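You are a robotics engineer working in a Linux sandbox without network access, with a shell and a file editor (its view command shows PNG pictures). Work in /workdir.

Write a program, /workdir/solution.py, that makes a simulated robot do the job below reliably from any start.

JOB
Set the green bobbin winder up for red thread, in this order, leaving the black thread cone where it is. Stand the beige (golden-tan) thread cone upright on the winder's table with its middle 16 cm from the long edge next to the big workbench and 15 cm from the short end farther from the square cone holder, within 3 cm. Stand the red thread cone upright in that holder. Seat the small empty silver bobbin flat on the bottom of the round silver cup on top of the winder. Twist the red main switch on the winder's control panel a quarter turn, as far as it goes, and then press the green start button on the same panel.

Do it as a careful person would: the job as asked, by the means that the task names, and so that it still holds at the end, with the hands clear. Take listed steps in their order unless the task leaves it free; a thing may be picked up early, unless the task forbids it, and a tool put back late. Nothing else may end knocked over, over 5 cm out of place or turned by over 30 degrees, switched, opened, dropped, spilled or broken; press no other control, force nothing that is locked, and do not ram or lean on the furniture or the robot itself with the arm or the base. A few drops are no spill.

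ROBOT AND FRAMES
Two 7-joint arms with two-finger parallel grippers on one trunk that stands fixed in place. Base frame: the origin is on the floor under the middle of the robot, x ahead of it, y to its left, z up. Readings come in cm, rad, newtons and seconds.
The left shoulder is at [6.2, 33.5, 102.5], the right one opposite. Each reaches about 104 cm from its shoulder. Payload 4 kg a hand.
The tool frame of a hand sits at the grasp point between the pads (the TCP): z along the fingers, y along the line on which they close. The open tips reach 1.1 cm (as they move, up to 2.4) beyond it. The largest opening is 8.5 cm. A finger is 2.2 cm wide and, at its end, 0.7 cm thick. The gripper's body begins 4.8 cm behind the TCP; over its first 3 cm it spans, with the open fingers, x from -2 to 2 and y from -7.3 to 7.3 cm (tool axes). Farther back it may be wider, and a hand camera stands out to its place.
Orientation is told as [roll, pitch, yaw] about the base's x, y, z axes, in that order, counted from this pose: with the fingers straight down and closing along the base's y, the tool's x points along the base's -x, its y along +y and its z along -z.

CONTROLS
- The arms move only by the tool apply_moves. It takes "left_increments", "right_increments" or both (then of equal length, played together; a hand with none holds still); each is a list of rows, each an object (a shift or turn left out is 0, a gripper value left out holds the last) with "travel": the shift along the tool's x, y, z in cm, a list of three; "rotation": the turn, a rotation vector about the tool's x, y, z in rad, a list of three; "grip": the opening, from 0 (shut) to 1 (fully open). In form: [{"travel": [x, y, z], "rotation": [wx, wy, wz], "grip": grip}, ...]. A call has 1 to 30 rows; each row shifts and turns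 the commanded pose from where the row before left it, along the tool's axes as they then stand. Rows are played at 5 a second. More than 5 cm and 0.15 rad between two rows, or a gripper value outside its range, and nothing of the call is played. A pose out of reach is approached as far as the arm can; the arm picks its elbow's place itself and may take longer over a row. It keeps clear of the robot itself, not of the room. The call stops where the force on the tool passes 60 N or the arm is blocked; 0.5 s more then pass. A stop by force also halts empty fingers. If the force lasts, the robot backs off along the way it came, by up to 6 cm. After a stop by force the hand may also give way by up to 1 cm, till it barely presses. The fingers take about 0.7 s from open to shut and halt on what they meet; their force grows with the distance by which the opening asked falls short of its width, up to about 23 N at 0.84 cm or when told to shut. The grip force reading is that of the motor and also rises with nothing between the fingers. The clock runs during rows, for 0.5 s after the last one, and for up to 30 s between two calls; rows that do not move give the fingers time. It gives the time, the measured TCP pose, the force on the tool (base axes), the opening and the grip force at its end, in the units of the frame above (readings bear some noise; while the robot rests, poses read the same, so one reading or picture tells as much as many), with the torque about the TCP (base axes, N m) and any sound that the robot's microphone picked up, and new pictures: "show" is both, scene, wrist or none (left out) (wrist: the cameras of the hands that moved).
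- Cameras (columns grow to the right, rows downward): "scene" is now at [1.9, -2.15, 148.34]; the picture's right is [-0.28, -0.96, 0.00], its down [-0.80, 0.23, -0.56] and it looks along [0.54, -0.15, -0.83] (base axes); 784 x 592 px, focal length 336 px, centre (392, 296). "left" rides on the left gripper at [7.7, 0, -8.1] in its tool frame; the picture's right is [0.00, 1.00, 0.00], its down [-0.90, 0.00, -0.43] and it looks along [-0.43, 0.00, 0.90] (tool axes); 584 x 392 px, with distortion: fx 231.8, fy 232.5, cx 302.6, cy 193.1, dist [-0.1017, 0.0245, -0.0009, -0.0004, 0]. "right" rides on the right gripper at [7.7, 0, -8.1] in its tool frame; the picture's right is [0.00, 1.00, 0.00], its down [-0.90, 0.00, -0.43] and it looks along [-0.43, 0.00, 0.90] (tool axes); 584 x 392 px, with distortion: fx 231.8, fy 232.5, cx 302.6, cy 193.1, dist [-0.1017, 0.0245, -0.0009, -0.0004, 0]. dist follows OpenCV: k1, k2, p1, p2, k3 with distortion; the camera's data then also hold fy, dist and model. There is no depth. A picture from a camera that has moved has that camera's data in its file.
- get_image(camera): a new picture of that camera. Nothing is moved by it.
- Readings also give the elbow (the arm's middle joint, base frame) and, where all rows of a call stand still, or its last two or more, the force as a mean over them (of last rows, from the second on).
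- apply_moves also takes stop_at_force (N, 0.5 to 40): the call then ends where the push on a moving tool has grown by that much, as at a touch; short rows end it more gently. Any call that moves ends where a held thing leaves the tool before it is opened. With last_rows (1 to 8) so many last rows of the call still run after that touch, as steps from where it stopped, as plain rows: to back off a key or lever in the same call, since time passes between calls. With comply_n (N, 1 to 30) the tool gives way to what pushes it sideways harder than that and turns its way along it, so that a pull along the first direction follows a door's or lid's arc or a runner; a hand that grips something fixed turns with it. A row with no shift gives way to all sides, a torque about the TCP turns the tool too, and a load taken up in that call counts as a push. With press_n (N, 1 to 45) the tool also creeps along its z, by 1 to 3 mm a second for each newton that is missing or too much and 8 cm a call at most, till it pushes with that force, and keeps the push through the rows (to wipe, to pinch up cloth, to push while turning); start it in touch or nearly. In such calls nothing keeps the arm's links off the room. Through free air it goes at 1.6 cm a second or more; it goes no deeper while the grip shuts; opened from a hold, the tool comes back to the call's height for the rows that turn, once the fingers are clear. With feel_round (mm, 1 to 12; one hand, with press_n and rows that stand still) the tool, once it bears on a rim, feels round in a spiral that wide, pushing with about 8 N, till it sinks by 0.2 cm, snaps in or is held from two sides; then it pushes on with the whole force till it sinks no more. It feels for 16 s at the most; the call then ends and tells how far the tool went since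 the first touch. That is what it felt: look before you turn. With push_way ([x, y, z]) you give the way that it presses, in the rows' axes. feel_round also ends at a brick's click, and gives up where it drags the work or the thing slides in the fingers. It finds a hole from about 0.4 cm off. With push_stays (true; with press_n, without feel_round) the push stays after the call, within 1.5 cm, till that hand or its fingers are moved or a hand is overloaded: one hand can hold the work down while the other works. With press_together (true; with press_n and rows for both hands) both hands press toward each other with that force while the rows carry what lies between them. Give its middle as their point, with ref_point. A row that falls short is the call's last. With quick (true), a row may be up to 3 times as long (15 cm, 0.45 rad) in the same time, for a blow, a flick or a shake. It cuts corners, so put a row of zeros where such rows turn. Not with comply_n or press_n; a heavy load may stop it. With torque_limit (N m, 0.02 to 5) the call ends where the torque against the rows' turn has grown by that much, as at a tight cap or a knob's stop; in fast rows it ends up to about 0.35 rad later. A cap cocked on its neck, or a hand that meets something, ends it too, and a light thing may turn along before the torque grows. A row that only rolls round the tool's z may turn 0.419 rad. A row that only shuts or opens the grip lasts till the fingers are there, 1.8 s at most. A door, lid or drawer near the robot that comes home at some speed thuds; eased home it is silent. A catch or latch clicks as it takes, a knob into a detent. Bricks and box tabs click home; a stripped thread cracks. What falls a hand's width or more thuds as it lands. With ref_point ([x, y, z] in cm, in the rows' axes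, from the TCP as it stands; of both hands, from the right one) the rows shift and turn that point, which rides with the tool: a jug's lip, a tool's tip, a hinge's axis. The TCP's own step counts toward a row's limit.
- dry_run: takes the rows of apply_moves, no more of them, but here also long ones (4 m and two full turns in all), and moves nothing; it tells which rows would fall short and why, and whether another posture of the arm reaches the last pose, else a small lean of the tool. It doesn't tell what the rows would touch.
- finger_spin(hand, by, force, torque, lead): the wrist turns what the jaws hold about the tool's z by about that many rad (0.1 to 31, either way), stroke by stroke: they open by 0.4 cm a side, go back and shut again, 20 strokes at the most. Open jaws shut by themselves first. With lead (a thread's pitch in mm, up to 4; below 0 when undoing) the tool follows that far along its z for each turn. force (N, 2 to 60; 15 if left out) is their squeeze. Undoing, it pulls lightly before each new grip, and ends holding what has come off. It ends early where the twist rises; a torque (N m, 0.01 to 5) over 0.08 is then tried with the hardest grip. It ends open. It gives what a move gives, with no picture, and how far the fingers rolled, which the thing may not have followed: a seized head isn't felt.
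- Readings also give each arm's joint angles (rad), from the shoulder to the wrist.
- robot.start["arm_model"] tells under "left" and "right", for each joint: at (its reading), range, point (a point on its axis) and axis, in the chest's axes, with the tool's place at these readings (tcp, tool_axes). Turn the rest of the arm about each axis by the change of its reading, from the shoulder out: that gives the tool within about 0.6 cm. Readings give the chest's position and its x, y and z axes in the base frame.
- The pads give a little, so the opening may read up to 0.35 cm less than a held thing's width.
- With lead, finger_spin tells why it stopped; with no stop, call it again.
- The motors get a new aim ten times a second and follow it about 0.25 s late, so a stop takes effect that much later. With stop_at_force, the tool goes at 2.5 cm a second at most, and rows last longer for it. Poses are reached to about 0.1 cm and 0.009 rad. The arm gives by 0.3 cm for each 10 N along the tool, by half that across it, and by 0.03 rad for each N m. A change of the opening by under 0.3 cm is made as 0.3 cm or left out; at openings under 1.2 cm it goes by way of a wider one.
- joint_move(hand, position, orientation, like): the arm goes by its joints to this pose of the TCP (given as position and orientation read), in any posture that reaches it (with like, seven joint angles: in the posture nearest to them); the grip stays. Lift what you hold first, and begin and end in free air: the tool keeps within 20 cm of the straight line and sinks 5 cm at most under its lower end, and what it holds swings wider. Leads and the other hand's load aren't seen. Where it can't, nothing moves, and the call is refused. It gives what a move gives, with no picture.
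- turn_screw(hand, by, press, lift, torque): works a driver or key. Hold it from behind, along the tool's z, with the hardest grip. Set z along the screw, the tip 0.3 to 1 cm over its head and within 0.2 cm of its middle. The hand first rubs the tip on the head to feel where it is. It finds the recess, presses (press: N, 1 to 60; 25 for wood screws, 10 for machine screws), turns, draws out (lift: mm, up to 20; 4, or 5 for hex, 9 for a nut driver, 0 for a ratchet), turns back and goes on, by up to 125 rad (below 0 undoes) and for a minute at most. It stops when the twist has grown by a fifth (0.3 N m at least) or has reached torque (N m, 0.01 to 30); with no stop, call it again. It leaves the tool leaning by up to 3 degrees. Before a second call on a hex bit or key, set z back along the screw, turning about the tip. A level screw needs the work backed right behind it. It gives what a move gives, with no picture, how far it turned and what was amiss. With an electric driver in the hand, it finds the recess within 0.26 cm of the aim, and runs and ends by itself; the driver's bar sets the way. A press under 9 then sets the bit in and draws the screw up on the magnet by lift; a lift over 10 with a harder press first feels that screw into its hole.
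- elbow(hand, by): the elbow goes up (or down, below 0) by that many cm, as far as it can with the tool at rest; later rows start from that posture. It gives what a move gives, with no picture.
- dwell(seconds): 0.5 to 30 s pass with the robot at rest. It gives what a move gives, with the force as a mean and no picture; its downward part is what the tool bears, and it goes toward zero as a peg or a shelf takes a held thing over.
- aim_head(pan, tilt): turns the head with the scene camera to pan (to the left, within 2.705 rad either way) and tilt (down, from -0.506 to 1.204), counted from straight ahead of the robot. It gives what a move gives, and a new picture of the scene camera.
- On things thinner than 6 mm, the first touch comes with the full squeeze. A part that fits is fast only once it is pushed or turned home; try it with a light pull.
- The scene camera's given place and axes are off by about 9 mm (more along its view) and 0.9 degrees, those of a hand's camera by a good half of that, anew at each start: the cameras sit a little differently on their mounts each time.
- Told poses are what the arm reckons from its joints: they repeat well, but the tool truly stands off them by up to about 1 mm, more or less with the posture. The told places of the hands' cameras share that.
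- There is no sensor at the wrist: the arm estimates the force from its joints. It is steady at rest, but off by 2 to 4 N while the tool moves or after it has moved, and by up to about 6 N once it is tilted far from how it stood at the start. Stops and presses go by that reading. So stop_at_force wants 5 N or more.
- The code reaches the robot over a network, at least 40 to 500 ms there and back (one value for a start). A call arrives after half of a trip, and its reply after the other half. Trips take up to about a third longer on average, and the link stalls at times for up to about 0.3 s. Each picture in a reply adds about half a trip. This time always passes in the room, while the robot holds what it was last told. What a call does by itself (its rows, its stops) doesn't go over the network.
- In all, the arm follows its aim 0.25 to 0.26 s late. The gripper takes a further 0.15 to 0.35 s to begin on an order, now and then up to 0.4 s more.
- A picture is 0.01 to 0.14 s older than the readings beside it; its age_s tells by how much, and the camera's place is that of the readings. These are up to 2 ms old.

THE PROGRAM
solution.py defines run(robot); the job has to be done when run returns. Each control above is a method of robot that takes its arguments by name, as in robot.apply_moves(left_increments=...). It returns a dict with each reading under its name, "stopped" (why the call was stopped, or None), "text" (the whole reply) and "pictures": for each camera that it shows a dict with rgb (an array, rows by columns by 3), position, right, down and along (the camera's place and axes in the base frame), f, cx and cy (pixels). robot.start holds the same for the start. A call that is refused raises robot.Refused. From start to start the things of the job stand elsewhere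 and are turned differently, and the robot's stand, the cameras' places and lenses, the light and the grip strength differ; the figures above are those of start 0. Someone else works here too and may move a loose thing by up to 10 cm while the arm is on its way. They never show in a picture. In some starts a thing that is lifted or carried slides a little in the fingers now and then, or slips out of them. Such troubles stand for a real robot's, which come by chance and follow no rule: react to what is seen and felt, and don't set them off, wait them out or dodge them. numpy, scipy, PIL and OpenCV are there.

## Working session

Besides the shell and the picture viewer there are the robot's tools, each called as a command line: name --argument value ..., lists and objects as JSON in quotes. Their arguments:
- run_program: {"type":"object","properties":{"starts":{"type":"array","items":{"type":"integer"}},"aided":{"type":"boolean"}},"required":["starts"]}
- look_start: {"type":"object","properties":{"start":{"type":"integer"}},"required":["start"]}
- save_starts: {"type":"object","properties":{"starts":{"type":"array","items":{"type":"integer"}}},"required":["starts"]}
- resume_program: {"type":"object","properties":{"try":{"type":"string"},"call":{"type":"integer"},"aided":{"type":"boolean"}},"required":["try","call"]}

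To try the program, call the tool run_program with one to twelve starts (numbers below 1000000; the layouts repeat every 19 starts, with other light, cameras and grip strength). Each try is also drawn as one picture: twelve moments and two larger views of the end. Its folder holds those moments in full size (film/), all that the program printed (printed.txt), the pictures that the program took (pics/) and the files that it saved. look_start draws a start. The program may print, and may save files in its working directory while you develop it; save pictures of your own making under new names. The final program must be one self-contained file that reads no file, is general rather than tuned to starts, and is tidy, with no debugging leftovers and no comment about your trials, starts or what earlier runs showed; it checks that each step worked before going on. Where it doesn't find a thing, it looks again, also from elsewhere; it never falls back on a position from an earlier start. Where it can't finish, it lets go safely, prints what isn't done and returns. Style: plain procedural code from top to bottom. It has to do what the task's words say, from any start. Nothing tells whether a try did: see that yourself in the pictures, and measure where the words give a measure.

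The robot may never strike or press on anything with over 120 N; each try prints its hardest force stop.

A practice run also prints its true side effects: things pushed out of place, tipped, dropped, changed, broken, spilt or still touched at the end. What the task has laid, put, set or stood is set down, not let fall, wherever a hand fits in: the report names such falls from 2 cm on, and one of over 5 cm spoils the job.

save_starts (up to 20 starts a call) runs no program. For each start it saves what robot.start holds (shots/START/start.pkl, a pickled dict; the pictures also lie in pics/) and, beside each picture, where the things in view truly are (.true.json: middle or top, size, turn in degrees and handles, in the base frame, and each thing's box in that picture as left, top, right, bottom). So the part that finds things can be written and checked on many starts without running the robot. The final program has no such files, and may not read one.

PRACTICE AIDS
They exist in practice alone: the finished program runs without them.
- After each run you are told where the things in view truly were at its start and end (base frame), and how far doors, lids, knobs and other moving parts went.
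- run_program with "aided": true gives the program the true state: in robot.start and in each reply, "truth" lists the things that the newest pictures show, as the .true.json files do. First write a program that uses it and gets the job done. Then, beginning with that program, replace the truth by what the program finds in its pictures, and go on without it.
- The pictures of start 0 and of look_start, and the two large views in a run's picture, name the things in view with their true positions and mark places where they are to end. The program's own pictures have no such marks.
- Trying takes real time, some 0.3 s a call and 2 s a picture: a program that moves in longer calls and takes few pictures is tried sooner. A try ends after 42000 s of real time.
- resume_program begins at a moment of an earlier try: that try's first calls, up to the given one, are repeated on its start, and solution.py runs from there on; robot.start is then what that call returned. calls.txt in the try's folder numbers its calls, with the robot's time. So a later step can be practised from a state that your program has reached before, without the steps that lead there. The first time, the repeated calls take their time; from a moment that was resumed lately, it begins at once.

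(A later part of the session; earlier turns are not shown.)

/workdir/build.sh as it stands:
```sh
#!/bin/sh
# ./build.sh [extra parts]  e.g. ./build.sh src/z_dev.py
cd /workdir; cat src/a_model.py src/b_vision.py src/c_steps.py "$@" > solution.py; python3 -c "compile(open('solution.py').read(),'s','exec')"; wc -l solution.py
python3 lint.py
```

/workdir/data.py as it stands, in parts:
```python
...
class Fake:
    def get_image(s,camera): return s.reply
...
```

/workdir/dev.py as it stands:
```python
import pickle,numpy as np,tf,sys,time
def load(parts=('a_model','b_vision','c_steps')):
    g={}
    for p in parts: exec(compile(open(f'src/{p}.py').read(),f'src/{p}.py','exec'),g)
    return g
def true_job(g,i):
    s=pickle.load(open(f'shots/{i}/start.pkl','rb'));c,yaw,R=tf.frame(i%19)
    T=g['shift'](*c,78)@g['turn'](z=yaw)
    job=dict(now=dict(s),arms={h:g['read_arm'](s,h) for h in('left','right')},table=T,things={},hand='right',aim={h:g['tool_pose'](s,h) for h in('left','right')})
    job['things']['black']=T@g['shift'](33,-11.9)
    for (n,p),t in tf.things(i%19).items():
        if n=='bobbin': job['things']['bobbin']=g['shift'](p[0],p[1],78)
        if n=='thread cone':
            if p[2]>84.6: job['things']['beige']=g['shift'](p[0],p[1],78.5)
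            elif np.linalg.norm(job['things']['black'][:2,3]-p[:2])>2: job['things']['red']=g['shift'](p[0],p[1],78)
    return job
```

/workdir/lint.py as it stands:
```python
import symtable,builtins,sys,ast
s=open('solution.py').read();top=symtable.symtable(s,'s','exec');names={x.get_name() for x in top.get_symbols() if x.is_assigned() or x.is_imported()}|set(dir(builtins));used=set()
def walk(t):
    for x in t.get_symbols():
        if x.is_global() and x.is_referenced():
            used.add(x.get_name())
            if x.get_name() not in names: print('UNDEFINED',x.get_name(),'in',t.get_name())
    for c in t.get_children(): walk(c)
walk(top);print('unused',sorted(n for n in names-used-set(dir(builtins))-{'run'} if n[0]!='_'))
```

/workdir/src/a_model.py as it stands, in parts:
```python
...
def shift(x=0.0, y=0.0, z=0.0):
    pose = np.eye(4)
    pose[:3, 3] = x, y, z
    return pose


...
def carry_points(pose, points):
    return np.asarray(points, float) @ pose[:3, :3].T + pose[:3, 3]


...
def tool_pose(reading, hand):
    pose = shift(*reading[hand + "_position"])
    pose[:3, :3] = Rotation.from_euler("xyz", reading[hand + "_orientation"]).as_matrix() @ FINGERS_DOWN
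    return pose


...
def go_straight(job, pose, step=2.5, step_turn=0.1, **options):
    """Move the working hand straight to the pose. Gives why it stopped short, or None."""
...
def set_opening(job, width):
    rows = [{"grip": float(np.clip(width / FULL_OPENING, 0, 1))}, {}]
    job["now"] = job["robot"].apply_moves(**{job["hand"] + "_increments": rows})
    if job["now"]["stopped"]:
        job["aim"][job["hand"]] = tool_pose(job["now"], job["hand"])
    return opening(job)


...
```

```bash
cd /workdir && cat src/b_vision.py; cat src/y_rim2.py src/z_dev.py; cat t6.py; ls; ls runs 2>/dev/null | tail -20
```

```text
# ---------------------------------------------------------------- pictures

# Ranges of hue (degrees), saturation and brightness in a picture that is balanced for white.
ANY = (-999, 999)
COLOURS = {"red": ((-18, 16), (0.5, 9), (0.19, 9)), "beige": ((22, 48), (0.28, 0.8), (0.2, 9)),
           "yellow": ((32, 60), (0.66, 9), (0.25, 9)), "green": ((112, 162), (0.5, 9), (0.15, 9)),
           "olive": ((45, 110), (0.11, 0.52), (0.12, 0.85)), "black": (ANY, (-9, 0.6), (-9, 0.2)),
           "dark": (ANY, (-9, 0.3), (-9, 0.47)), "pale": (ANY, (-9, 0.22), (0.7, 9))}


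def colour_maps(rgb):
    """For each colour, how surely each pixel has it, from 0 to 1; also its shade and how bluish it is."""
    hsv = cv2.cvtColor(cv2.GaussianBlur(rgb, (0, 0), 0.7), cv2.COLOR_RGB2HSV)
    hsv[..., 0] = (hsv[..., 0] + 60) % 360 - 60
    maps = {}
    for colour, ranges in COLOURS.items():
        low, high = np.float32(ranges).T
        maps[colour] = np.clip(0.5 + np.minimum(hsv - low, high - hsv) / np.float32([8, 0.14, 0.14]), 0, 1).min(2)
    red, green, blue = np.log(rgb + 0.1).transpose(2, 0, 1)
    return {**maps, "silver": 1 - maps["olive"], "shade": red, "tint": blue - (red + green) / 2}


def take_view(job, camera):
    """A new picture without distortion, with its colours, its camera's pose and where the robot hides the room."""
    picture = job["robot"].get_image(camera=camera)["pictures"][camera]
    rgb = np.float32(picture["rgb"])
    darkest = rgb.min(2)
    white = job["whites"].setdefault(camera, rgb[darkest >= np.percentile(darkest, 88)].mean(0))
    lens = np.array([[picture["f"], 0, picture["cx"]], [0, picture.get("fy", picture["f"]), picture["cy"]], [0, 0, 1]])
    wider = lens + [[0, 0, 32], [0, 0, 20], [0, 0, 0]]
    size = (rgb.shape[1] + 64, rgb.shape[0] + 40)
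    sources = cv2.initUndistortRectifyMap(lens, np.float64(picture.get("dist", [0] * 5)), None, wider, size, cv2.CV_32F)
    told = shift(*picture["position"])
    told[:3, :3] = np.transpose([picture["right"], picture["down"], picture["along"]])
    view = {"camera": camera, "told": told, "lens": wider,
            "rgb": cv2.remap(rgb / white, *sources, cv2.INTER_LINEAR, borderMode=cv2.BORDER_REPLICATE)}
    view.update(colour_maps(view["rgb"]))

    columns, rows = np.meshgrid(np.arange(0.5, size[0], 2), np.arange(0.5, size[1], 2))
    rays = unit(np.dstack([columns, rows, np.ones_like(rows)]) @ np.linalg.inv(wider).T)
    free = np.ones(rows.shape, bool)
    for hand, arm in job["arms"].items():
        middles, radii = arm_balls(arm, joints(job, hand)[None], job["now"][hand + "_width"])
        for middle, radius in zip(carry_points(np.linalg.inv(camera_pose(job, view)), middles[0]), radii + 0.5):
            if middle @ middle > (radius + 2) ** 2:
                free &= rays @ middle < np.sqrt(middle @ middle - radius ** 2)
    view["free"] = cv2.resize(np.float32(free), size) * cv2.remap(np.ones_like(darkest), *sources, cv2.INTER_LINEAR)
    return view


def camera_pose(job, view):
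    return view["told"] @ job["mounts"][view["camera"]]


def project(job, view, points):
    seen = carry_points(np.linalg.inv(camera_pose(job, view)), points) @ view["lens"].T
    return np.where(seen[..., 2:] > 1, seen[..., :2] / np.maximum(seen[..., 2:], 1), -999)


def sample(image, pixels):
    return map_coordinates(image, [pixels[..., 1], pixels[..., 0]], order=1)


def in_sight(job, view, points, name):
    """Which points of the named part the picture shows, with no arm, winder or other loose thing in front.

    A cone's white tube looks much like the bobbin, so the line of sight to that has to keep well off the cones.
    """
    lines = points + np.arange(1.2, 40, 1.2)[:, None, None] * unit(camera_pose(job, view)[:3, 3] - points)
    gaps = np.minimum(distance_to(winder_solids(job["table"]), lines),
                      distance_to(thing_solids(job, [name]), lines) - (1.0 if name == "bobbin" else 0.0))
    return (gaps.min(0) > 0) & (sample(view["free"], project(job, view, points)) > 0.9)


# ---------------------------------------------------------------- matching shapes

def rings(*circles):
    """Points on circles about z, each given as (radius, height)."""
    angles = np.linspace(0, 2 * np.pi, 32, endpoint=False)
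    return np.array([(r * np.cos(a), r * np.sin(a), z) for r, z in circles for a in angles])


def lattice(*axes):
    return np.stack(np.meshgrid(*axes, indexing="ij"), -1).reshape(-1, len(axes)).astype(float)


def flat_poses(rows):
    """Poses for rows of x, y and a turn about z."""
    poses = np.tile(np.eye(4), (len(rows), 1, 1))
    poses[:, :3, :3] = Rotation.from_rotvec(rows * [0, 0, 1]).as_matrix()
    poses[:, :2, 3] = rows[:, :2]
    return poses


def spread(poses, points):
    """The points as carried by each of the poses."""
    return points @ np.swapaxes(poses[:, :3, :3], 1, 2) + poses[:, None, :3, 3]


# The colour of each part, points whose hull is its outline, and how far off that outline its edge may be.
THREAD = rings((3.4, 1.2), (2.58, 10.85))
LOOKS = {"beige": ("beige", THREAD, 0.25), "red": ("red", THREAD, 0.25), "black": ("black", THREAD, 0.3),
         "bobbin": ("metal", rings((1.25, 0.0), (1.25, 1.4)), 0.06),
         "cup": ("silver", rings((3.65, 0.3), (3.7, 0.7)), 0.17),
         "plate": ("yellow", lattice((-3.1, 3.1), (-3.1, 3.1), (0.1,)), 0.13),
         "button": ("green", rings((1.22, -0.6), (1.22, 0)), 0.1),
         "holder": ("dark", lattice((-5.85, 5.85), (-5.85, 5.85), (-0.5, 0.8)), 0.2)}
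LANDMARKS = {"plate": PANEL, "button": PANEL @ shift(*BUTTON), "cup": shift(*CUP), "holder": shift(*HOLDER)}


def hull_edges(job, view, name, pose):
    """60 points around a part's outline in its own frame, and the way the outline runs there in the picture."""
    corners = LOOKS[name][1]
    pixels = project(job, view, carry_points(pose, corners))
    hull = cv2.convexHull(np.float32(pixels), returnPoints=False)[:, 0]
    hull = np.r_[hull, hull[0]]
    sides = np.diff(pixels[hull], axis=0)
    lengths = np.r_[0, np.cumsum(np.linalg.norm(sides, axis=1))]
    places = (np.arange(60) + 0.5) / 60 * lengths[-1]
    points = np.transpose([np.interp(places, lengths, axis) for axis in corners[hull].T])
    return points, sides[np.searchsorted(lengths, places) - 1]


def spool_edges(job, view, name, pose):
    """The same for the bobbin's two flanges and its core, where they are neither hidden nor seen end on."""
    eye = carry_points(np.linalg.inv(pose), camera_pose(job, view)[:3, 3])
    flanges = rings((1.25, 0.06), (1.25, 1.34))
    core = lattice((-0.42, 0, 0.42), np.linspace(0.25, 1.15, 5)) @ [unit(np.cross([0, 0, 1], eye)), [0, 0, 1]]
    points, ways = np.vstack([flanges, core]), np.vstack([np.cross([0, 0, 1], flanges), core * [0, 0, 1]])
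    rays = eye - points
    crossings = points + rays * (np.clip(eye[2], 0.06, 1.34) - points[:, 2:]) / (rays[:, 2:] + 1e-9)
    runs = np.subtract(*(project(job, view, carry_points(pose, points + far * unit(ways))) for far in (0.01, 0)))
    lengths = np.linalg.norm(runs, axis=1)
    shown = (np.hypot(*crossings.T[:2]) > 1.2) & (lengths > 0.4 * lengths.max())
    return points[shown], runs[shown]


def outline(job, view, name, pose):
    """The points of a part's edges that are in sight, in its own frame, with their normals in the picture."""
    if (project(job, view, carry_points(pose, LOOKS[name][1])) == -999).any():
        return np.zeros((0, 3)), np.zeros((0, 2))
    points, ways = (spool_edges if name == "bobbin" and not upright(pose) else hull_edges)(job, view, name, pose)
    seen = in_sight(job, view, carry_points(pose, points), name)
    return points[seen], unit(ways[seen, ::-1] * [1, -1])


def edge_strength(view, colour, pixels, normals, blur, pose):
    """How clearly the colour ends at these pixels, up to 1.

    Bare metal has any kind of edge, and glints on an upright rim. Lying flat, it is bluer than the table.
    """
    def drop(image, ways):
        return sum(weight * (sample(image, pixels - far * blur * ways) - sample(image, pixels + far * blur * ways))
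                   for far, weight in ((0.5, 0.24), (1.0, 0.34), (1.5, 0.27), (2.0, 0.15)))

    def contrast(ways):
        if upright(pose):
            return drop(view["shade"], ways) ** 2
        before, middle, behind = (sample(view["shade"], pixels + far * blur * ways) for far in (-1.4, 0, 1.4))
        return np.maximum(drop(view["shade"], ways) ** 2, 0.5 * (2 * middle - before - behind) ** 2)

    if colour != "metal":
        return drop(view[colour], normals)
    across, along = contrast(normals), contrast(normals[:, ::-1] * [1, -1])
    strength = (across - along) / (across + along + 0.06 ** 2)
    on_table = pose[2, 3] < TABLE_HEIGHT + 0.3
    return 0.65 * strength + 0.35 * np.tanh(drop(view["tint"], normals) / 0.025) if on_table else strength


def middle_of(name, pose):
    return carry_points(pose, LOOKS[name][1].mean(0))


def best_nudge(job, views, name, pose, axes, nudges, step):
    """Try nudges, about step apart and given in these axes at the part's middle, for the best fit of its outline.

    Gives the fit (1 is perfect), the new pose, and how many whole outlines' worth of the part are in sight.
    """
    colour, _, slack = LOOKS[name]
    frame = shift(*middle_of(name, pose))
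    frame[:3, :3] = axes
    poses, strengths = frame @ nudges @ np.linalg.inv(frame) @ pose, []
    for view in views:
        points, normals = outline(job, view, name, pose)
        scale = view["lens"][0, 0] / np.linalg.norm(frame[:3, 3] - view["told"][:3, 3])
        strengths.append(edge_strength(view, colour, project(job, view, spread(poses, points)), normals,
                                       max(1.1, scale * max(0.7 * step, slack)), pose))
    strengths = np.concatenate(strengths, 1)
    if strengths.shape[1] < 20:
        return 0.0, pose, 0.0
    return strengths.mean(1).max(), poses[strengths.mean(1).argmax()], strengths.shape[1] / 60


def match(job, views, name, pose, reach, axes=np.eye(3), turning=False, finest=0.04):
    """Slide a part along the first two axes, by up to about reach, till its outline fits the pictures best."""
    size = np.ptp(LOOKS[name][1], axis=0).max()
    step = min(reach / 3, size / 17)
    while True:
        steps = step * np.arange(-round(reach / step), round(reach / step) + 1)
        nudges = flat_poses(lattice(steps, steps, steps[1:-1] * 2 / size if turning else [0]))
        fit, pose, seen = best_nudge(job, views, name, pose, axes, nudges, step)
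        if step < finest or not seen:
            return fit, pose, seen
        reach, step = 1.2 * step, 0.4 * step


# ---------------------------------------------------------------- finding the winder

def rough_table(job, view):
    """The table's pose that best explains the colours in a picture, and how well it does, up to 1."""
    body = lattice(np.arange(-20, 12, 3), np.arange(-6, 13, 3), np.arange(2, 16, 4))
    top = lattice(np.linspace(-38, 38, 14), np.linspace(-20, 20, 9), (0,))
    winder = winder_solids(np.eye(4))
    parts = [("olive", 0.45, body[distance_to(winder, body) < -0.5]), ("pale", 0.35, top[distance_to(winder, top) > 2]),
             ("dark", 0.15, HOLDER + rings((5.3, 0))[::2]), ("red", 0.05, carry_points(PANEL, rings((0.7, 1.5))[::8]))]

    def fits(rows):
        poses = shift(z=TABLE_HEIGHT) @ flat_poses(rows)
        return sum(weight * sample(view[colour], project(job, view, spread(poses, points))).mean(1)
                   for colour, weight, points in parts)

    places = lattice(np.arange(-60, 130, 4), np.arange(-130, 130, 4), (TABLE_HEIGHT + 5,))
    around = places[:, None] + lattice(np.arange(-9, 10, 3), np.arange(-9, 10, 3), (0,))
    near_pale = sample(view["pale"], project(job, view, places[:, None] + rings((19, -5)))).mean(1)
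    likely = np.argsort(-sample(view["olive"], project(job, view, around)).mean(1) * (0.2 + near_pale))[:80]
    rows = (places[likely, None] * [1, 1, 0] + lattice([0], [0], np.radians(np.arange(0, 360, 10)))).reshape(-1, 3)
    nudges = lattice((-1, 0, 1), (-1, 0, 1), (-0.03, 0, 0.03))
    for kept, step in ((200, 2.0), (100, 1.5), (40, 1.0), (10, 0.5), (5, 0.25)):
        rows = (rows[np.argsort(-fits(rows))[:kept], None] + step * nudges).reshape(-1, 3)
    return fits(rows).max(), shift(z=TABLE_HEIGHT) @ flat_poses(rows)[fits(rows).argmax()]


def fit_table(job):
    """Fit the table's pose, and how each camera sits on its mount, to all sightings of the landmarks."""
    cameras = list(job["mounts"])
    looseness = [2 if camera == "scene" else 1 for camera in cameras]
    doubts = np.r_[5, 5, 0.1, np.outer(looseness, [0.4] * 3 + [0.008] * 3).ravel()]

    def unpack(x):
        mounts = {camera: shift(*part[:3]) @ turn(*part[3:]) for camera, part in zip(cameras, x[3:].reshape(-1, 6))}
        return job["table"] @ flat_poses(x[None, :3])[0], mounts

    def misses(x):
        table, mounts = unpack(x * doubts)
        rows = [x]
        for camera, told, point, ray in job["sightings"]:
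            seen = carry_points(np.linalg.inv(told @ mounts[camera]) @ table, point)
            rows.append(np.cross(seen, ray) / (0.05 + 0.002 * np.linalg.norm(seen)))
        return np.concatenate(rows)

    best = least_squares(misses, np.zeros(len(doubts)), loss="soft_l1", f_scale=2).x
    job["table"], job["mounts"] = unpack(best * doubts)


def sight_landmarks(job, view, reach):
    """Correct the table's pose by the landmarks seen within reach of their places. Gives their number."""
    earlier = job["sightings"]
    for within in (reach, 0.8):
        new, eye = [], camera_pose(job, view)
        for name, place in LANDMARKS.items():
            fit, pose, seen = match(job, [view], name, job["table"] @ place, within, eye[:3, :3])
            if fit > 0.5 and seen > 0.55:
                new.append((view["camera"], view["told"], place[:3, 3], unit((np.linalg.inv(eye) @ pose)[:3, 3])))
        job["sightings"] = earlier + new
        fit_table(job)
    return len(new)


def find_table(job):
    """Look for the winder's table with the head, turning it as far as needed."""
    best, (pan, tilt) = 0.6, job["now"]["head pan, tilt"]
    for head in [None, (pan, tilt - 0.25), (0.0, 0.9), (-0.8, 0.9), (0.8, 0.9), (-1.6, 0.9), (1.6, 0.9)]:
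        if head:
            job["now"] = job["robot"].aim_head(pan=head[0], tilt=head[1])
        view = take_view(job, "scene")
        fit, table = rough_table(job, view)
        if fit > best:
            best, job["table"], job["sightings"] = fit, table, []
            sight_landmarks(job, view, 2.0)
        if best > 0.73:
            break
    return "table" in job


def look(job, camera):
    """A new picture, which also serves to correct the table's pose."""
    view = take_view(job, camera)
    known = sum(sighting[0] == camera for sighting in job["sightings"])
    sight_landmarks(job, view, 1.2 if known > 5 else 2.0 if known > 1 or camera == "scene" else 4.5)
    return view


def view_from(job, eye, target):
< truncated lines 296-301 >
... turn(x=-0.12) @ np.linalg.inv(HAND_CAMERA))
        costs.append(4 * abs(swing) + 8 * abs(rise) + 2 * abs(roll))
    hand = job["hand"]
    q, which = postures(job["arms"][hand], np.array(poses), (-0.7, -0.35, 0.0, 0.35, 0.7))
    if not len(q):
        return False
    cost, gap = posture_cost(job, hand, q, FULL_OPENING, obstacles(job, hand))
    return go_to_best(job, hand, q, np.where(gap > 3, cost + np.array(costs)[which], np.inf))


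# ---------------------------------------------------------------- finding the loose things

# Eye points and targets of the hand's camera. The later ones are used only while something is missing.
VIEWPOINTS = [((-22, -26, 32), (-10, -3, 4)), ((4, -26, 32), (-6, -3, 4)), ((-2, -10, 44), (12, -3, 0)),
              ((14, -4, 34), (19, 2, 0)), ((-8, -20, 30), (2, -14, 0)), ((-14, 20, 42), (0, 14, 0)),
              ((-32, -8, 38), (-24, -4, 0))]
ON_SIDE = {name: shift(z=2.92) @ turn(y=np.radians(95.3)) @ shift(z=-6.4) for name in SHAPES}
ON_SIDE["bobbin"] = shift(z=1.25) @ turn(y=np.pi / 2) @ shift(z=-0.7)


def upright(pose):
    return pose[2, 2] > 0.9


def flat_gap(a, b):
    """The level distance between two poses."""
    return np.linalg.norm((a - b)[..., :2, 3], axis=-1)


def ground(places):
    """The height of what a thing stands on at these places of the table frame."""
    x, y = places[..., 0], places[..., 1]
    return np.select([np.hypot(x - CUP[0], y - CUP[1]) < 3.5, (abs(x - HOLDER[0]) < 6) & (abs(y - HOLDER[1]) < 6),
                      (-22 < x) & (x < 11.7) & (-6.9 < y) & (y < 13.2)], [CUP[2], HOLDER[2], 3.0], 0.0)


def resting_poses(job, name, on_side):
    """A fine grid of the ways in which a thing may rest on the table or the winder."""
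    small = name == "bobbin"
    step = 0.6 if small else 2.0 if on_side else 1.0
    headings = np.radians(np.arange(0, 360, 20)) if on_side and not small else [0]
    rows = lattice(*(np.arange(-half, half + 0.1, step) for half in TABLE_HALF), headings)
    poses = flat_poses(rows)
    poses[:, 2, 3] = ground(rows)
    poses = job["table"] @ poses @ (ON_SIDE[name] if on_side else np.eye(4))
    middles = spread(poses, LOOKS[name][1].mean(0, keepdims=True))[:, 0]
    free = distance_to(winder_solids(job["table"]) + thing_solids(job, [name]) * small, middles) > 0.5
    return poses[free & ~(small & (np.abs(rows[:, :2] - HOLDER[:2]).max(1) < 6.8))]


def cone_likeness(job, views, name, poses):
    """For each pose, how much more of the cone's colour lies within its outline than around it."""
    inside, around = rings((2.8, 2), (2.4, 6), (2, 10))[::5], rings((5.5, -1), (5.5, 6), (4.5, 13))[::5]
    total, seen = 0, 0
    for view in views:
        within, outside = (project(job, view, spread(poses, points)) for points in (inside, around))
        colour = view[name] * view["free"]
        total = total + sample(colour, within).mean(1) - 0.8 * sample(colour, outside).mean(1)
        seen = seen + sample(view["free"] * (1 - view["beige" if name == "red" else "red"]), within).mean(1)
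    return total / (seen + 0.5)


def bobbin_likeness(job, views, poses, on_side):
    """For each pose, how much a patch of the bobbin's size stands out as shaded metal: bluish if flat, else dark."""
    if on_side:
        inside, around = rings((0.3, 0), (0.7, 0.55), (0.7, -0.55))[::3], rings((3.0, -0.65))[::2]
    else:
        inside, around = rings((0.4, 0.7), (0.95, 0.7), (0.95, -0.4))[::3], rings((2.3, -0.7), (2.9, -0.7))[::2]
    middles, total, seen = spread(poses, np.array([[0, 0, 0.7]])), 0, 0
    for view in views:
        within, outside = (project(job, view, middles + points) for points in (inside, around))
        shade, tint = (cv2.GaussianBlur(view[part], (0, 0), 0.8) for part in ("shade", "tint"))
        plain = np.clip((0.3 - np.abs(tint - 0.08)) / 0.08, 0, 1) * view["silver"]
        dark, dim, bright = np.percentile(sample(shade, within), (20, 40, 80), axis=1)
        if on_side:
            apart = np.maximum(np.tanh((sample(shade, outside) - dim[:, None]) / 0.25), 1 - sample(plain, outside))
            alike = sample(plain, within).mean(1) * np.sort(apart, 1)[:, :8].mean(1)
        else:
            plain *= np.clip((shade + 1.15) / 0.35, 0, 1)
            bare = sample(plain, outside)
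            bluer = np.median(sample(tint, within), 1) - (sample(tint, outside) * bare).sum(1) / (bare.sum(1) + 0.01)
            setting = np.clip((bare + sample(view["olive"], outside)).mean(1) / 0.7, 0, 1)
            alike = sample(plain, within).mean(1) ** 4 * setting * np.tanh(bluer / 0.06)
        nearness = np.minimum(1, 40 / np.linalg.norm(middles[:, 0] - view["told"][:3, 3], axis=1))
        weight = nearness * in_sight(job, view, middles[:, 0] + [0, 0, 0.7], "bobbin")
        total, seen = total + weight * alike * np.tanh((bright - dark) / 0.15), seen + weight
    return total / (seen + 0.3) - 0.25 * on_side


def match_cone(job, views, name, pose, reach):
    """Match a cone near this pose. It may also lean on something, if that fits clearly better."""
    flat = free = match(job, views, name, pose, reach, turning=not upright(pose))
    if 0.2 < flat[0] < 0.8:
        for step in (0.6, 0.5, 0.4, 0.3, 0.25, 0.2, 0.15, 0.1):
            nudges = np.array([shift(*row[:3]) @ turn(*row[3:] / 5) for row in step * lattice(*[(-1, 0, 1)] * 5)])
            free = best_nudge(job, views, name, free[1], free[1][:3, :3], nudges, step)
    floor = carry_points(free[1], rings((3.5, 0), (2.5, 10.8)))[:, 2].min() - TABLE_HEIGHT
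    return free if free[0] > max(flat[0] + 0.15, 0.55) and -0.6 < floor < 4.2 else flat


def match_bobbin(job, views, name, pose, reach):
    """Match the bobbin near this pose, flat or on its rim. A flat one has to fit clearly better to count as flat."""
    place = carry_points(np.linalg.inv(job["table"]), middle_of(name, pose))
    foot = job["table"] @ shift(*place[:2], ground(place))
    rough = sorted((match(job, views, name, foot @ turn(z=heading) @ ON_SIDE[name], reach, finest=0.2)
                    for heading in np.radians(np.arange(0, 180, 20))), key=lambda found: -found[0])
    choices = [(0.0, match(job, views, name, found[1], 0.3, turning=True)) for found in rough[:2]]
    choices.append((-0.06, match(job, views, name, pose if upright(pose) else foot, reach)))
    if not upright(pose):
        choices.append((0.08, match(job, views, name, pose, 0.4, turning=True)))
    return max(choices, key=lambda choice: choice[0] + choice[1][0])[1]


def match_thing(job, views, name, pose, reach):
    return (match_bobbin if name == "bobbin" else match_cone)(job, views, name, pose, reach)


def locate(job, views, name, least):
    """Search the whole table for a thing, and note its pose if that fits the pictures at least so well."""
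    found, small = [], name == "bobbin"
    for on_side in (False, True):
        poses = resting_poses(job, name, on_side)
        likeness = bobbin_likeness(job, views, poses, on_side) if small else cone_likeness(job, views, name, poses)
        guesses = [(job["table"] @ shift(*CUP), 0.4, 1.8)] if small and not on_side else []
        while len(guesses) < 6:
            guesses.append((poses[likeness.argmax()], likeness.max(), 1.1 if small else 1.8))
            likeness[flat_gap(poses, guesses[-1][0]) < 3] = -9
        for guess, like, reach in guesses:
            fit, pose, seen = match_thing(job, views, name, guess, reach)
            misses = sum(flat_gap(pose, old) < 1.5 and upright(pose) == upright(old) for old in job["missed"][name])
            doubt = (1.0 if upright(pose) else 0.9) * 0.6 ** misses
            found.append((fit * np.clip(like / 0.45, 0, 1.2) * seen / (seen + 0.3) * doubt, pose))
    score, pose = max(found, key=lambda entry: entry[0])
    if score > least:
        job["things"][name] = pose
    return score > least


def survey(job):
    """Look the table over from more and more sides till no thing is missing."""
    views = []
    for viewpoint in VIEWPOINTS:
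        if view_from(job, *viewpoint):
            views.append(look(job, job["hand"]))
        last = viewpoint is VIEWPOINTS[-1]
        if len(views) > 3 or views and last:
            overview = [look(job, "scene")]
            for name in [name for name in SHAPES if name not in job["things"]]:
                locate(job, views + overview * (name in ("beige", "red")), name, 0.12 if last else 0.42)
            if len(job["things"]) == len(SHAPES):
                return


def forget(job, name):
    """Have the thing searched for anew, with less trust in the place where it was thought to be."""
    if name in job["things"]:
        job["missed"][name].append(job["things"].pop(name))


def confirm(job, name):
    """Measure a thing anew from where the hand is. If it isn't about where it was thought to be, forget its pose."""
    known = job["things"][name]
    for _ in range(2):
        fit, pose, seen = match_thing(job, [look(job, job["hand"])], name, known, 2.3)
        if fit > (0.56 if flat_gap(pose, known) > 0.8 else 0.38 if upright(pose) else 0.3):
            job["things"][name] = pose
            return True
    forget(job, name)
    return False


def others_moved(job, name):
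    """Check that the other loose things are where they were, and note the new places of those that aren't."""
    views = [look(job, job["hand"]), look(job, "scene")]
    moved = False
    for other, known in list(job["things"].items()):
        near = views[:1] if other == "bobbin" else views
        fit, _, seen = match(job, near, other, known, 0.9)
        if other != name and seen > 0.5 and fit < 0.35 and locate(job, near, other, 0.48):
            moved |= flat_gap(job["things"][other], known) > 1
    return moved


_mt=move_thing
def work(job):
    rng=np.random.default_rng(int(abs(job['table'][0,3])*1000));park(job,'left');survey(job);job['done']=['beige','red'];T=job['table']
    for rep in range(2):
        if 'bobbin' not in job['things']: rise(job);survey(job)
        for n in range(30):
            p=np.r_[np.array((2,-13))+rng.uniform(-1,1,2)*(10,4),0]
            hd=rng.uniform(-3.14,3.14);G=poses_at(job,p,turn(z=hd)@ON_SIDE['bobbin']);r=_mt(job,'bobbin',G)
            if r is not None: break
        print('rim at',p.round(1),round(np.degrees(hd)),r)
        job['things'].pop('bobbin',None)
        print('cup',bring(job,'bobbin',CUP,0),[t['tilt'] for t in job['robot'].truth if t['name']=='bobbin'])
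    rise(job);job['done']=list(STEPS)
_to=tip_over
def tip_over(job):
    r=_to(job);print('#%d tip'%len(job['robot'].log),r,[t['tilt'] for t in job['robot'].truth if t['name']=='bobbin']);return r

import pickle as _pickle, time as _time
_run=run
class _Spy:
    def __init__(s,r): s.r=r; s.start=r.start; s.Refused=r.Refused; s.log=[('start',{},r.start)]; s.f=open('spy.txt','w'); s.truth=[]
    def __getattr__(s,n):
        def call(**k):
            try: o=getattr(s.r,n)(**k)
            except s.r.Refused as e:
                print(len(s.log),n,'REFUSED',str(e)[:150]); print(len(s.log),n,'REFUSED',e,file=s.f); raise
            c=dict(o); c['pictures']={a:{**p,'rgb':cv2.imencode('.png',p['rgb'])[1].tobytes()} for a,p in (o.get('pictures') or {}).items()}
            s.log.append((n,k,c))
            h='left' if 'left_increments' in k or k.get('hand')=='left' or k.get('camera')=='left' else 'right'
            ex={a:b for a,b in o.items() if not a.startswith(('left','right','chest','head','text','pictures','truth','time_s','stop'))}
            rows=k.get(h+'_increments')
            if n=='get_image': s.truth=o.get('truth',[]); print('#%d image'%(len(s.log)-1),k['camera'],file=s.f)
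            else:
                print(f"#{len(s.log)-1} {n[:5]} {h[0]}{len(rows) if rows else ''} t{o.get('time_s')} {o.get(h+'_position')} F{o.get(h+'_wrist_force')} w{o.get(h+'_width')} g{o.get(h+'_finger_force')}",(o.get('stopped') or '')[:90],ex or '',file=s.f,flush=True)
                if (o.get('stopped') and k.get('stop_at_force')!=6) or 'thud' in str(o.get('heard')): print('#%d'%(len(s.log)-1),(o.get('stopped') or '')[:70],o.get('heard',''))
            return o
        return call
def _trace(n):
    f=globals()[n]
    def w(job,*a,**k):
        o=f(job,*a,**k); s=job['robot']
        if n=='match': s.m=o; return o
        name=next((x for x in a if isinstance(x,str)),''); t=f"   {n} {name} -> {o if o is None or isinstance(o,(bool,np.bool_)) else '..'}"
        if n=='confirm': t+=f' fit {s.m[0]:.2f} seen {s.m[2]:.1f}'
        if n in('confirm','locate') and name in job['things']:
            P=job['things'][name]; c=carry_points(P,(0,0,.7 if name=='bobbin' else 6.4)); t+=f" at {carry_points(np.linalg.inv(job['table']),c).round(1)} up{P[2,2]:.0f}"
            d=[np.linalg.norm(c-x['centre']) for x in s.truth if x['name']==('bobbin' if name=='bobbin' else 'thread cone')]
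            if d: t+=f' err {min(d):.2f}'
        if n!='others_moved' or o: print(t,file=s.f,flush=True)
        if ((n=='others_moved')==bool(np.any(o)) and n not in('locate','view_from') and not(n=='move_thing' and o is None)) or n=='make_way': print('#%d'%(len(s.log)-1),t.strip())
        return o
    globals()[n]=w
for _n in('match','confirm','locate','others_moved','move_thing','make_way','change_hands','switch_is_on','view_from','carry','still_placed'): _trace(_n)
def run(robot):
    spy=_Spy(robot); t=_time.process_time()
    try: _run(spy)
    finally:
        _pickle.dump(spy.log,open('log.pkl','wb')); print('cpu',round(_time.process_time()-t))
from dev import *
g=load();globals().update(g)
def fake_go(job,hand,route):
    job['now'][hand+'_joint angles']=route[-1].tolist(); return True
g['go_by_joints']=fake_go
rng=np.random.default_rng(int(sys.argv[1]));ok=0;N=int(sys.argv[2]);faces=0
for n in range(N):
    i=rng.integers(19);job=true_job(g,i);T=job['table'];park(job,'left')
    job['things'].update(beige=T@shift(*BEIGE_PLACE),red=T@shift(*HOLDER))
    while True:
        u=np.array([rng.uniform(-1,10),rng.uniform(-17,-8),0]);u[2]=ground(u);h=rng.uniform(0,3.14)
        P=T@shift(*u)@turn(z=h)@ON_SIDE['bobbin']
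        if distance_to(obstacles(job,'right',['bobbin']),carry_points(P,LOOKS['bobbin'][1])+[0,0,.1]).min()>0.05: break
    job['things']['bobbin']=P;p=plan_tipping(job)
    if p is None: print(i,u.round(1),round(np.degrees(h)),"appr",np.isfinite(approaches(job,"bobbin")[3]).sum(),end="; ")
    else: ok+=1;faces+=abs(p[1][2,1])>.9
print(ok,'of',N,'faces',faces)
H.pkl
build.sh
c1.py
cases.py
data.py
dev.py
dump.py
e1
e2
geo.py
k1.py
lint.py
m1.py
m2.py
m3.py
m4.py
m5.py
mv.py
o1
o2
pics
rp.py
runs
shots
show.py
solution.py
sp.sh
src
start0
t1.py
t2.py
t3.py
t4.py
t5.py
t6.py
t7.py
tf.py
tr.py
v
v1.py
v2.py
v3.py
v4.py
v5.py
v6.py
v7.py
v8.py
w1.py
w2.py
w3.py
w4.py
zb.py
014_start39
014_start43
014_start45
014_start47
014_start71
015_start200
015_start201
015_start202
015_start203
015_start204
015_start205
015_start206
015_start207
015_start208
015_start209
015_start210
015_start211
016_start112
016_start117
016_start124
```

```bash
cd /workdir && cat runs/016_start117/printed.txt | head -40; cat sp.sh; grep -n "" runs/016_start117/spy.txt | sed -n 100,150p | cut -c1-150
```

```text
rim at [  1.1 -11.2   0. ] -82 True
#63 confirm bobbin -> False fit 0.39 seen 1.0
#63 move_thing bobbin -> False
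#109 tip True [90]
#124 tip True [90]
#139 tip True [90]
#154 tip True [90]
#169 tip True [90]
#185 tip True [90]
#201 tip True [90]
#216 tip True [90]
#231 tip True [90]
#246 tip True [90]
#261 tip True [90]
#276 tip True [90]
#291 tip True [90]
#306 tip True [90]
#321 tip True [90]
cup False [90]
rim at [ -2.7 -11.4   0. ] -61 True
#390 tip True [0]
cup True [0]
All done
cpu 364
#!/bin/bash
awk -v a="#$2" -v b="#$3" '$1==a{p=1} $1==b{p=0} p' /workdir/runs/$1/spy.txt | grep -v "image\|locate black -> False\|view_from" | cut -c1-140
100:#76 joint r t179.4 [59.52, -25.41, 96.83] F[0.9, 0.1, -2.7] w3.73 g0.0  
101:   view_from  -> True
102:#77 image right
103:#78 image scene
104:   locate bobbin -> False
105:#79 joint r t192.8 [78.05, -19.24, 108.76] F[-0.9, -1.5, -4.3] w3.73 g0.0  
106:#80 joint r t195.4 [81.93, -7.76, 118.4] F[-1.7, 0.1, -5.5] w3.73 g0.1  
107:#81 joint r t198.1 [73.44, 3.92, 116.49] F[-1.4, -0.6, -3.6] w3.73 g0.2  
108:#82 joint r t200.9 [53.52, 15.51, 108.99] F[-1.6, -0.5, -2.3] w3.73 g0.0  
109:   view_from  -> True
110:#83 image right
111:#84 image scene
112:   locate bobbin -> False
113:#85 joint r t215.6 [61.41, 3.18, 103.59] F[-0.2, -1.0, -0.5] w3.73 g0.1  
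114:#86 joint r t217.8 [62.18, -4.19, 105.58] F[-0.7, -0.2, -0.7] w3.73 g0.0  
115:#87 joint r t221.4 [51.93, -8.67, 118.08] F[2.0, 0.4, -1.4] w3.73 g0.0  
116:#88 joint r t224.2 [34.19, -13.84, 105.03] F[0.5, 0.0, -1.8] w3.73 g0.0  
117:   view_from  -> True
118:#89 image right
119:#90 image scene
120:   locate bobbin -> True at [  1.  -11.3   1.2] up0 err 0.07
121:#91 joint r t242.5 [46.24, -15.35, 111.87] F[0.4, 0.5, -2.0] w3.73 g0.3  
122:#92 joint r t245.8 [45.43, 5.24, 124.95] F[1.8, 0.0, -1.3] w3.73 g0.1  
123:#93 joint r t248.2 [62.31, -4.77, 109.81] F[1.4, 0.8, 0.1] w3.73 g0.2  
124:#94 joint r t249.9 [69.26, -16.52, 93.01] F[1.2, 0.5, 0.1] w3.73 g0.0  
125:#95 image right
126:#96 image scene
127:#97 image right
128:   confirm bobbin -> True fit 0.59 seen 1.0 at [  0.8 -11.4   1.2] up0 err 0.18
129:#98 apply r1 t255.8 [69.06, -16.57, 92.99] F[0.7, -0.2, -0.2] w3.73 g0.1  
130:#99 apply r4 t257.3 [69.05, -16.57, 85.0] F[0.2, -1.0, 0.9] w3.73 g0.1  
131:#100 image right
132:   confirm bobbin -> True fit 0.76 seen 1.0 at [  1.  -11.4   1.2] up0 err 0.08
133:#101 apply r8 t261.4 [69.23, -16.52, 81.91] F[1.0, -0.1, 0.9] w3.73 g0.0  
134:#102 apply r2 t263.1 [69.24, -16.53, 81.93] F[1.1, -0.1, 1.1] w1.39 g20.7  
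135:#103 apply r1 t264.1 [69.24, -16.54, 82.47] F[0.9, 0.2, 1.0] w1.39 g20.3  
136:#104 apply r4 t265.6 [69.53, -18.02, 82.39] F[1.5, 1.0, 0.5] w1.39 g20.9  
137:#105 apply r4 t267.1 [69.75, -19.47, 81.79] F[2.3, 1.0, 0.4] w1.39 g20.4  
138:#106 apply r2 t268.8 [69.74, -19.48, 81.79] F[2.3, 1.0, 0.5] w3.73 g0.0  
139:#107 apply r6 t271.5 [71.0, -27.07, 89.58] F[3.1, 0.7, 0.4] w3.73 g0.1  
140:#108 image right
141:   confirm bobbin -> True fit 0.41 seen 1.0 at [  1.2 -11.9   1.2] up0 err 0.19
142:#109 joint r t277.1 [69.38, -17.09, 92.96] F[0.9, 0.1, -0.2] w3.73 g0.0  
143:#110 image right
144:#111 image scene
145:#112 image right
146:   confirm bobbin -> True fit 0.66 seen 1.0 at [  1.  -11.8   1.3] up0 err 0.13
147:#113 apply r1 t282.5 [69.19, -16.99, 92.99] F[0.9, 0.0, 0.8] w3.73 g0.1  
148:#114 apply r4 t284.8 [69.19, -16.93, 85.03] F[0.7, 0.0, -0.4] w3.73 g0.1  
149:#115 image right
150:   confirm bobbin -> True fit 0.75 seen 1.0 at [  0.9 -11.8   1.2] up0 err 0.17
```

```bash
cd /workdir && cat > src/y_exp.py <<'EOF'

def run(robot):
    job={"robot":robot,"now":robot.start,"hand":"right","aim":{"right":tool_pose(robot.start,"right")}}
    def tell(s):
        o=robot.get_image(camera="right"); t=[x for x in o['truth'] if x['name']=='bobbin']
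        P=tool_pose(o,'right')
        print(s,'w',o['right_width'],[(x['centre'],x['tilt'],carry_points(np.linalg.inv(P),x['centre']).round(2).tolist()) for x in t])
    print(job['aim']['right'].round(2))
    tell('start')
    for w in (1.9,2.5,3.1,3.7):
        set_opening(job,w);tell(w)
    for d in (0.5,0.5,0.5,0.5,1,2):
        go_straight(job,job['aim']['right']@shift(z=-d));tell(d)
EOF
./build.sh src/y_exp.py
```

```text
1508 solution.py
unused []
```

resume_program --try "016_start117" --call 105 --aided true

```text
start 117: the program crashed; ended at 267 s after 1 calls; force stops 0; side effects: empty bobbin is still touched; picture: runs/017_start117/film.png
truly, at the start (base frame, cm): thread cone middle [38.4, 1.3, 84.9], turned 0.0 degrees; winder table top [68.3, -5.0, 78.0], turned 180.0 degrees; thread cone middle [92.0, -19.4, 84.4], turned 70.0 degrees; bobbin winder cone holder top [38.4, 1.3, 78.5], turned 0.0 degrees; bobbin middle [63.5, -17.6, 78.7], turned 156.0 degrees; bobbin winder cup top [73.3, -8.0, 81.6], turned 0.0 degrees; bobbin winder main switch middle [51.5, -13.3, 87.4], turned to -0.0 degrees (shut 0.0, open 90.0); bobbin winder start button middle [61.0, -12.5, 87.5], slid to -0.0 (shut 0.0, open 0.4); bobbin winder drive wheel middle [70.6, 3.0, 86.5], turned to -0.0 degrees (shut 0.0, open 360.0); bobbin winder turning cup middle [73.3, -8.0, 81.5], turned to 0.0 degrees (shut 0.0, open 360.0)
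truly, at the end (base frame, cm): thread cone middle [38.4, 1.3, 84.9], turned 0.0 degrees; winder table top [68.3, -5.0, 78.0], turned 180.0 degrees; thread cone middle [92.0, -19.4, 84.4], turned 70.0 degrees; bobbin middle [69.4, -17.6, 79.9], turned 9.0 degrees; bobbin winder cup top [73.3, -8.0, 81.6], turned 0.0 degrees; bobbin winder main switch middle [51.5, -13.3, 87.4], turned to -0.0 degrees (shut 0.0, open 90.0); bobbin winder start button middle [61.0, -12.5, 87.5], slid to -0.0 (shut 0.0, open 0.4); bobbin winder turning cup middle [73.3, -8.0, 81.5], turned to 0.0 degrees (shut 0.0, open 360.0); bobbin winder drive wheel middle [70.6, 3.0, 86.5], turned to -0.0 degrees (shut 0.0, open 360.0); lining scraps middle [49.1, 65.3, 92.5], turned 84.0 degrees; court shoe middle [53.3, 79.1, 94.1], turned 4.0 degrees; thread cone middle [101.2, -17.2, 84.4], turned 90.0 degrees; bagged pair middle [63.1, 61.1, 104.5], turned 69.0 degrees; bagged pair middle [54.0, 94.6, 93.9], turned -172.0 degrees
truly, parts that move: bobbin winder main switch turns from 0 (shut) to 90 (open) degrees: -0 at the start, -0 to -0 on the way, -0 at the end; bobbin winder start button slides from 0 (shut) to 4 (open) mm: -0 at the start, -0 to -0 on the way, -0 at the end; bobbin winder drive wheel turns from 0 (shut) to 360 (open) degrees: -0 at the start, -0 to -0 on the way, -0 at the end; bobbin winder turning cup turns from 0 (shut) to 360 (open) degrees: 0 at the start, 0 to 0 on the way, 0 at the end
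[[  0.99   0.12  -0.11  69.75]
 [  0.16  -0.7    0.7  -19.49]
 [  0.    -0.71  -0.71  81.79]
 [  0.     0.     0.     1.  ]]
Traceback (most recent call last):
  File "solution.py", line 1504, in run
    tell('start')
    ~~~~^^^^^^^^^
  File "solution.py", line 1501, in tell
    P=tool_pose(o,'right')
  File "solution.py", line 324, in tool_pose
    pose = shift(*reading[hand + "_position"])
                  ~~~~~~~^^^^^^^^^^^^^^^^^^^^
KeyError: 'right_position'
```

```bash
cd /workdir && sed -i "s/P=tool_pose(o,'right')/P=tool_pose(job['now'],'right')/; s/o\['right_width'\]/opening(job)/" src/y_exp.py && ./build.sh src/y_exp.py
```

```text
1508 solution.py
unused []
```

resume_program --try "016_start117" --call 105 --aided true

```text
start 117: the program ran to its end; ended at 281 s after 21 calls; force stops 0; side effects: none; picture: runs/018_start117/film.png
truly, at the start (base frame, cm): thread cone middle [38.4, 1.3, 84.9], turned 0.0 degrees; winder table top [68.3, -5.0, 78.0], turned 180.0 degrees; thread cone middle [92.0, -19.4, 84.4], turned 70.0 degrees; bobbin winder cone holder top [38.4, 1.3, 78.5], turned 0.0 degrees; bobbin middle [63.5, -17.6, 78.7], turned 156.0 degrees; bobbin winder cup top [73.3, -8.0, 81.6], turned 0.0 degrees; bobbin winder main switch middle [51.5, -13.3, 87.4], turned to -0.0 degrees (shut 0.0, open 90.0); bobbin winder start button middle [61.0, -12.5, 87.5], slid to -0.0 (shut 0.0, open 0.4); bobbin winder drive wheel middle [70.6, 3.0, 86.5], turned to -0.0 degrees (shut 0.0, open 360.0); bobbin winder turning cup middle [73.3, -8.0, 81.5], turned to 0.0 degrees (shut 0.0, open 360.0)
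truly, at the end (base frame, cm): thread cone middle [38.4, 1.3, 84.9], turned 0.0 degrees; winder table top [68.3, -5.0, 78.0], turned 180.0 degrees; thread cone middle [92.0, -19.4, 84.4], turned 70.0 degrees; bobbin middle [69.4, -16.7, 79.2], turned 11.0 degrees; bobbin winder cup top [73.3, -8.0, 81.6], turned 0.0 degrees; bobbin winder main switch middle [51.5, -13.3, 87.4], turned to -0.0 degrees (shut 0.0, open 90.0); bobbin winder start button middle [61.0, -12.5, 87.5], slid to -0.0 (shut 0.0, open 0.4); bobbin winder turning cup middle [73.3, -8.0, 81.5], turned to 0.0 degrees (shut 0.0, open 360.0); bobbin winder drive wheel middle [70.6, 3.0, 86.5], turned to -0.0 degrees (shut 0.0, open 360.0); lining scraps middle [49.1, 65.3, 92.5], turned 84.0 degrees; court shoe middle [53.3, 79.1, 94.1], turned 4.0 degrees; thread cone middle [101.2, -17.2, 84.4], turned 90.0 degrees; bagged pair middle [63.1, 61.1, 104.5], turned 69.0 degrees; bagged pair middle [54.0, 94.6, 93.9], turned -172.0 degrees
truly, parts that move: bobbin winder main switch turns from 0 (shut) to 90 (open) degrees: -0 at the start, -0 to -0 on the way, -0 at the end; bobbin winder start button slides from 0 (shut) to 4 (open) mm: -0 at the start, -0 to -0 on the way, -0 at the end; bobbin winder drive wheel turns from 0 (shut) to 360 (open) degrees: -0 at the start, -0 to -0 on the way, -0 at the end; bobbin winder turning cup turns from 0 (shut) to 360 (open) degrees: 0 at the start, 0 to 0 on the way, 0 at the end
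[[  0.99   0.12  -0.11  69.75]
 [  0.16  -0.7    0.7  -19.49]
 [  0.    -0.71  -0.71  81.79]
 [  0.     0.     0.     1.  ]]
start w 1.39 [([69.5, -17.7, 79.9], 135, [0.04, 0.06, 2.61])]
1.9 w 1.91 [([69.4, -16.7, 79.2], 90, [0.12, -0.17, 3.82])]
2.5 w 2.51 [([69.4, -16.7, 79.2], 90, [0.12, -0.17, 3.82])]
3.1 w 3.14 [([69.4, -16.7, 79.2], 90, [0.12, -0.17, 3.82])]
3.7 w 3.73 [([69.4, -16.7, 79.2], 90, [0.12, -0.17, 3.82])]
0.5 w 3.73 [([69.4, -16.7, 79.2], 90, [0.1, -0.16, 4.33])]
0.5 w 3.73 [([69.4, -16.7, 79.2], 90, [0.06, -0.17, 4.86])]
0.5 w 3.73 [([69.4, -16.7, 79.2], 90, [0.05, -0.11, 5.4])]
0.5 w 3.73 [([69.4, -16.7, 79.2], 90, [0.11, -0.16, 5.82])]
1 w 3.73 [([69.4, -16.7, 79.2], 90, [0.12, -0.16, 6.78])]
2 w 3.73 [([69.4, -16.7, 79.2], 90, [0.12, -0.16, 8.76])]
```

```bash
cd /workdir && python3 - <<'EOF'
s=open('src/y_exp.py').read()
s=s.replace("    for w in (1.9,2.5,3.1,3.7):","    go_straight(job,shift(z=-0.5)@job['aim']['right'],0.25,stop_at_force=8);tell('low');print(job['now']['right_wrist_force'])\n    for w in (2.2,):")
open('src/y_exp.py','w').write(s)
EOF
./build.sh src/y_exp.py
```

```text
1509 solution.py
unused []
```

resume_program --try "016_start117" --call 105 --aided true

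```text
start 117: the program ran to its end; ended at 278 s after 17 calls; force stops 0; side effects: none; picture: runs/019_start117/film.png
truly, at the start (base frame, cm): thread cone middle [38.4, 1.3, 84.9], turned 0.0 degrees; winder table top [68.3, -5.0, 78.0], turned 180.0 degrees; thread cone middle [92.0, -19.4, 84.4], turned 70.0 degrees; bobbin winder cone holder top [38.4, 1.3, 78.5], turned 0.0 degrees; bobbin middle [63.5, -17.6, 78.7], turned 156.0 degrees; bobbin winder cup top [73.3, -8.0, 81.6], turned 0.0 degrees; bobbin winder main switch middle [51.5, -13.3, 87.4], turned to -0.0 degrees (shut 0.0, open 90.0); bobbin winder start button middle [61.0, -12.5, 87.5], slid to -0.0 (shut 0.0, open 0.4); bobbin winder drive wheel middle [70.6, 3.0, 86.5], turned to -0.0 degrees (shut 0.0, open 360.0); bobbin winder turning cup middle [73.3, -8.0, 81.5], turned to 0.0 degrees (shut 0.0, open 360.0)
truly, at the end (base frame, cm): 
truly, parts that move: bobbin winder main switch turns from 0 (shut) to 90 (open) degrees: -0 at the start, -0 to -0 on the way, -0 at the end; bobbin winder start button slides from 0 (shut) to 4 (open) mm: -0 at the start, -0 to -0 on the way, -0 at the end; bobbin winder drive wheel turns from 0 (shut) to 360 (open) degrees: -0 at the start, -0 to -0 on the way, -0 at the end; bobbin winder turning cup turns from 0 (shut) to 360 (open) degrees: 0 at the start, 0 to 0 on the way, 0 at the end
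[[  0.99   0.12  -0.11  69.75]
 [  0.16  -0.7    0.7  -19.49]
 [  0.    -0.71  -0.71  81.79]
 [  0.     0.     0.     1.  ]]
start w 1.39 [([69.5, -17.7, 79.9], 135, [0.04, 0.06, 2.61])]
low w 1.39 [([69.5, -17.7, 79.4], 135, [0.03, 0.01, 2.59])]
[2.4, 1.1, 0.7]
2.2 w 2.21 [([69.5, -17.9, 79.3], 144, [0.0, 0.25, 2.54])]
0.5 w 2.21 [([69.5, -17.9, 79.3], 143, [-0.04, 0.24, 3.03])]
0.5 w 2.21 [([69.6, -18.2, 78.7], 180, [-0.01, 0.86, 3.79])]
0.5 w 2.21 []
0.5 w 2.21 []
1 w 2.21 []
2 w 2.21 []
```

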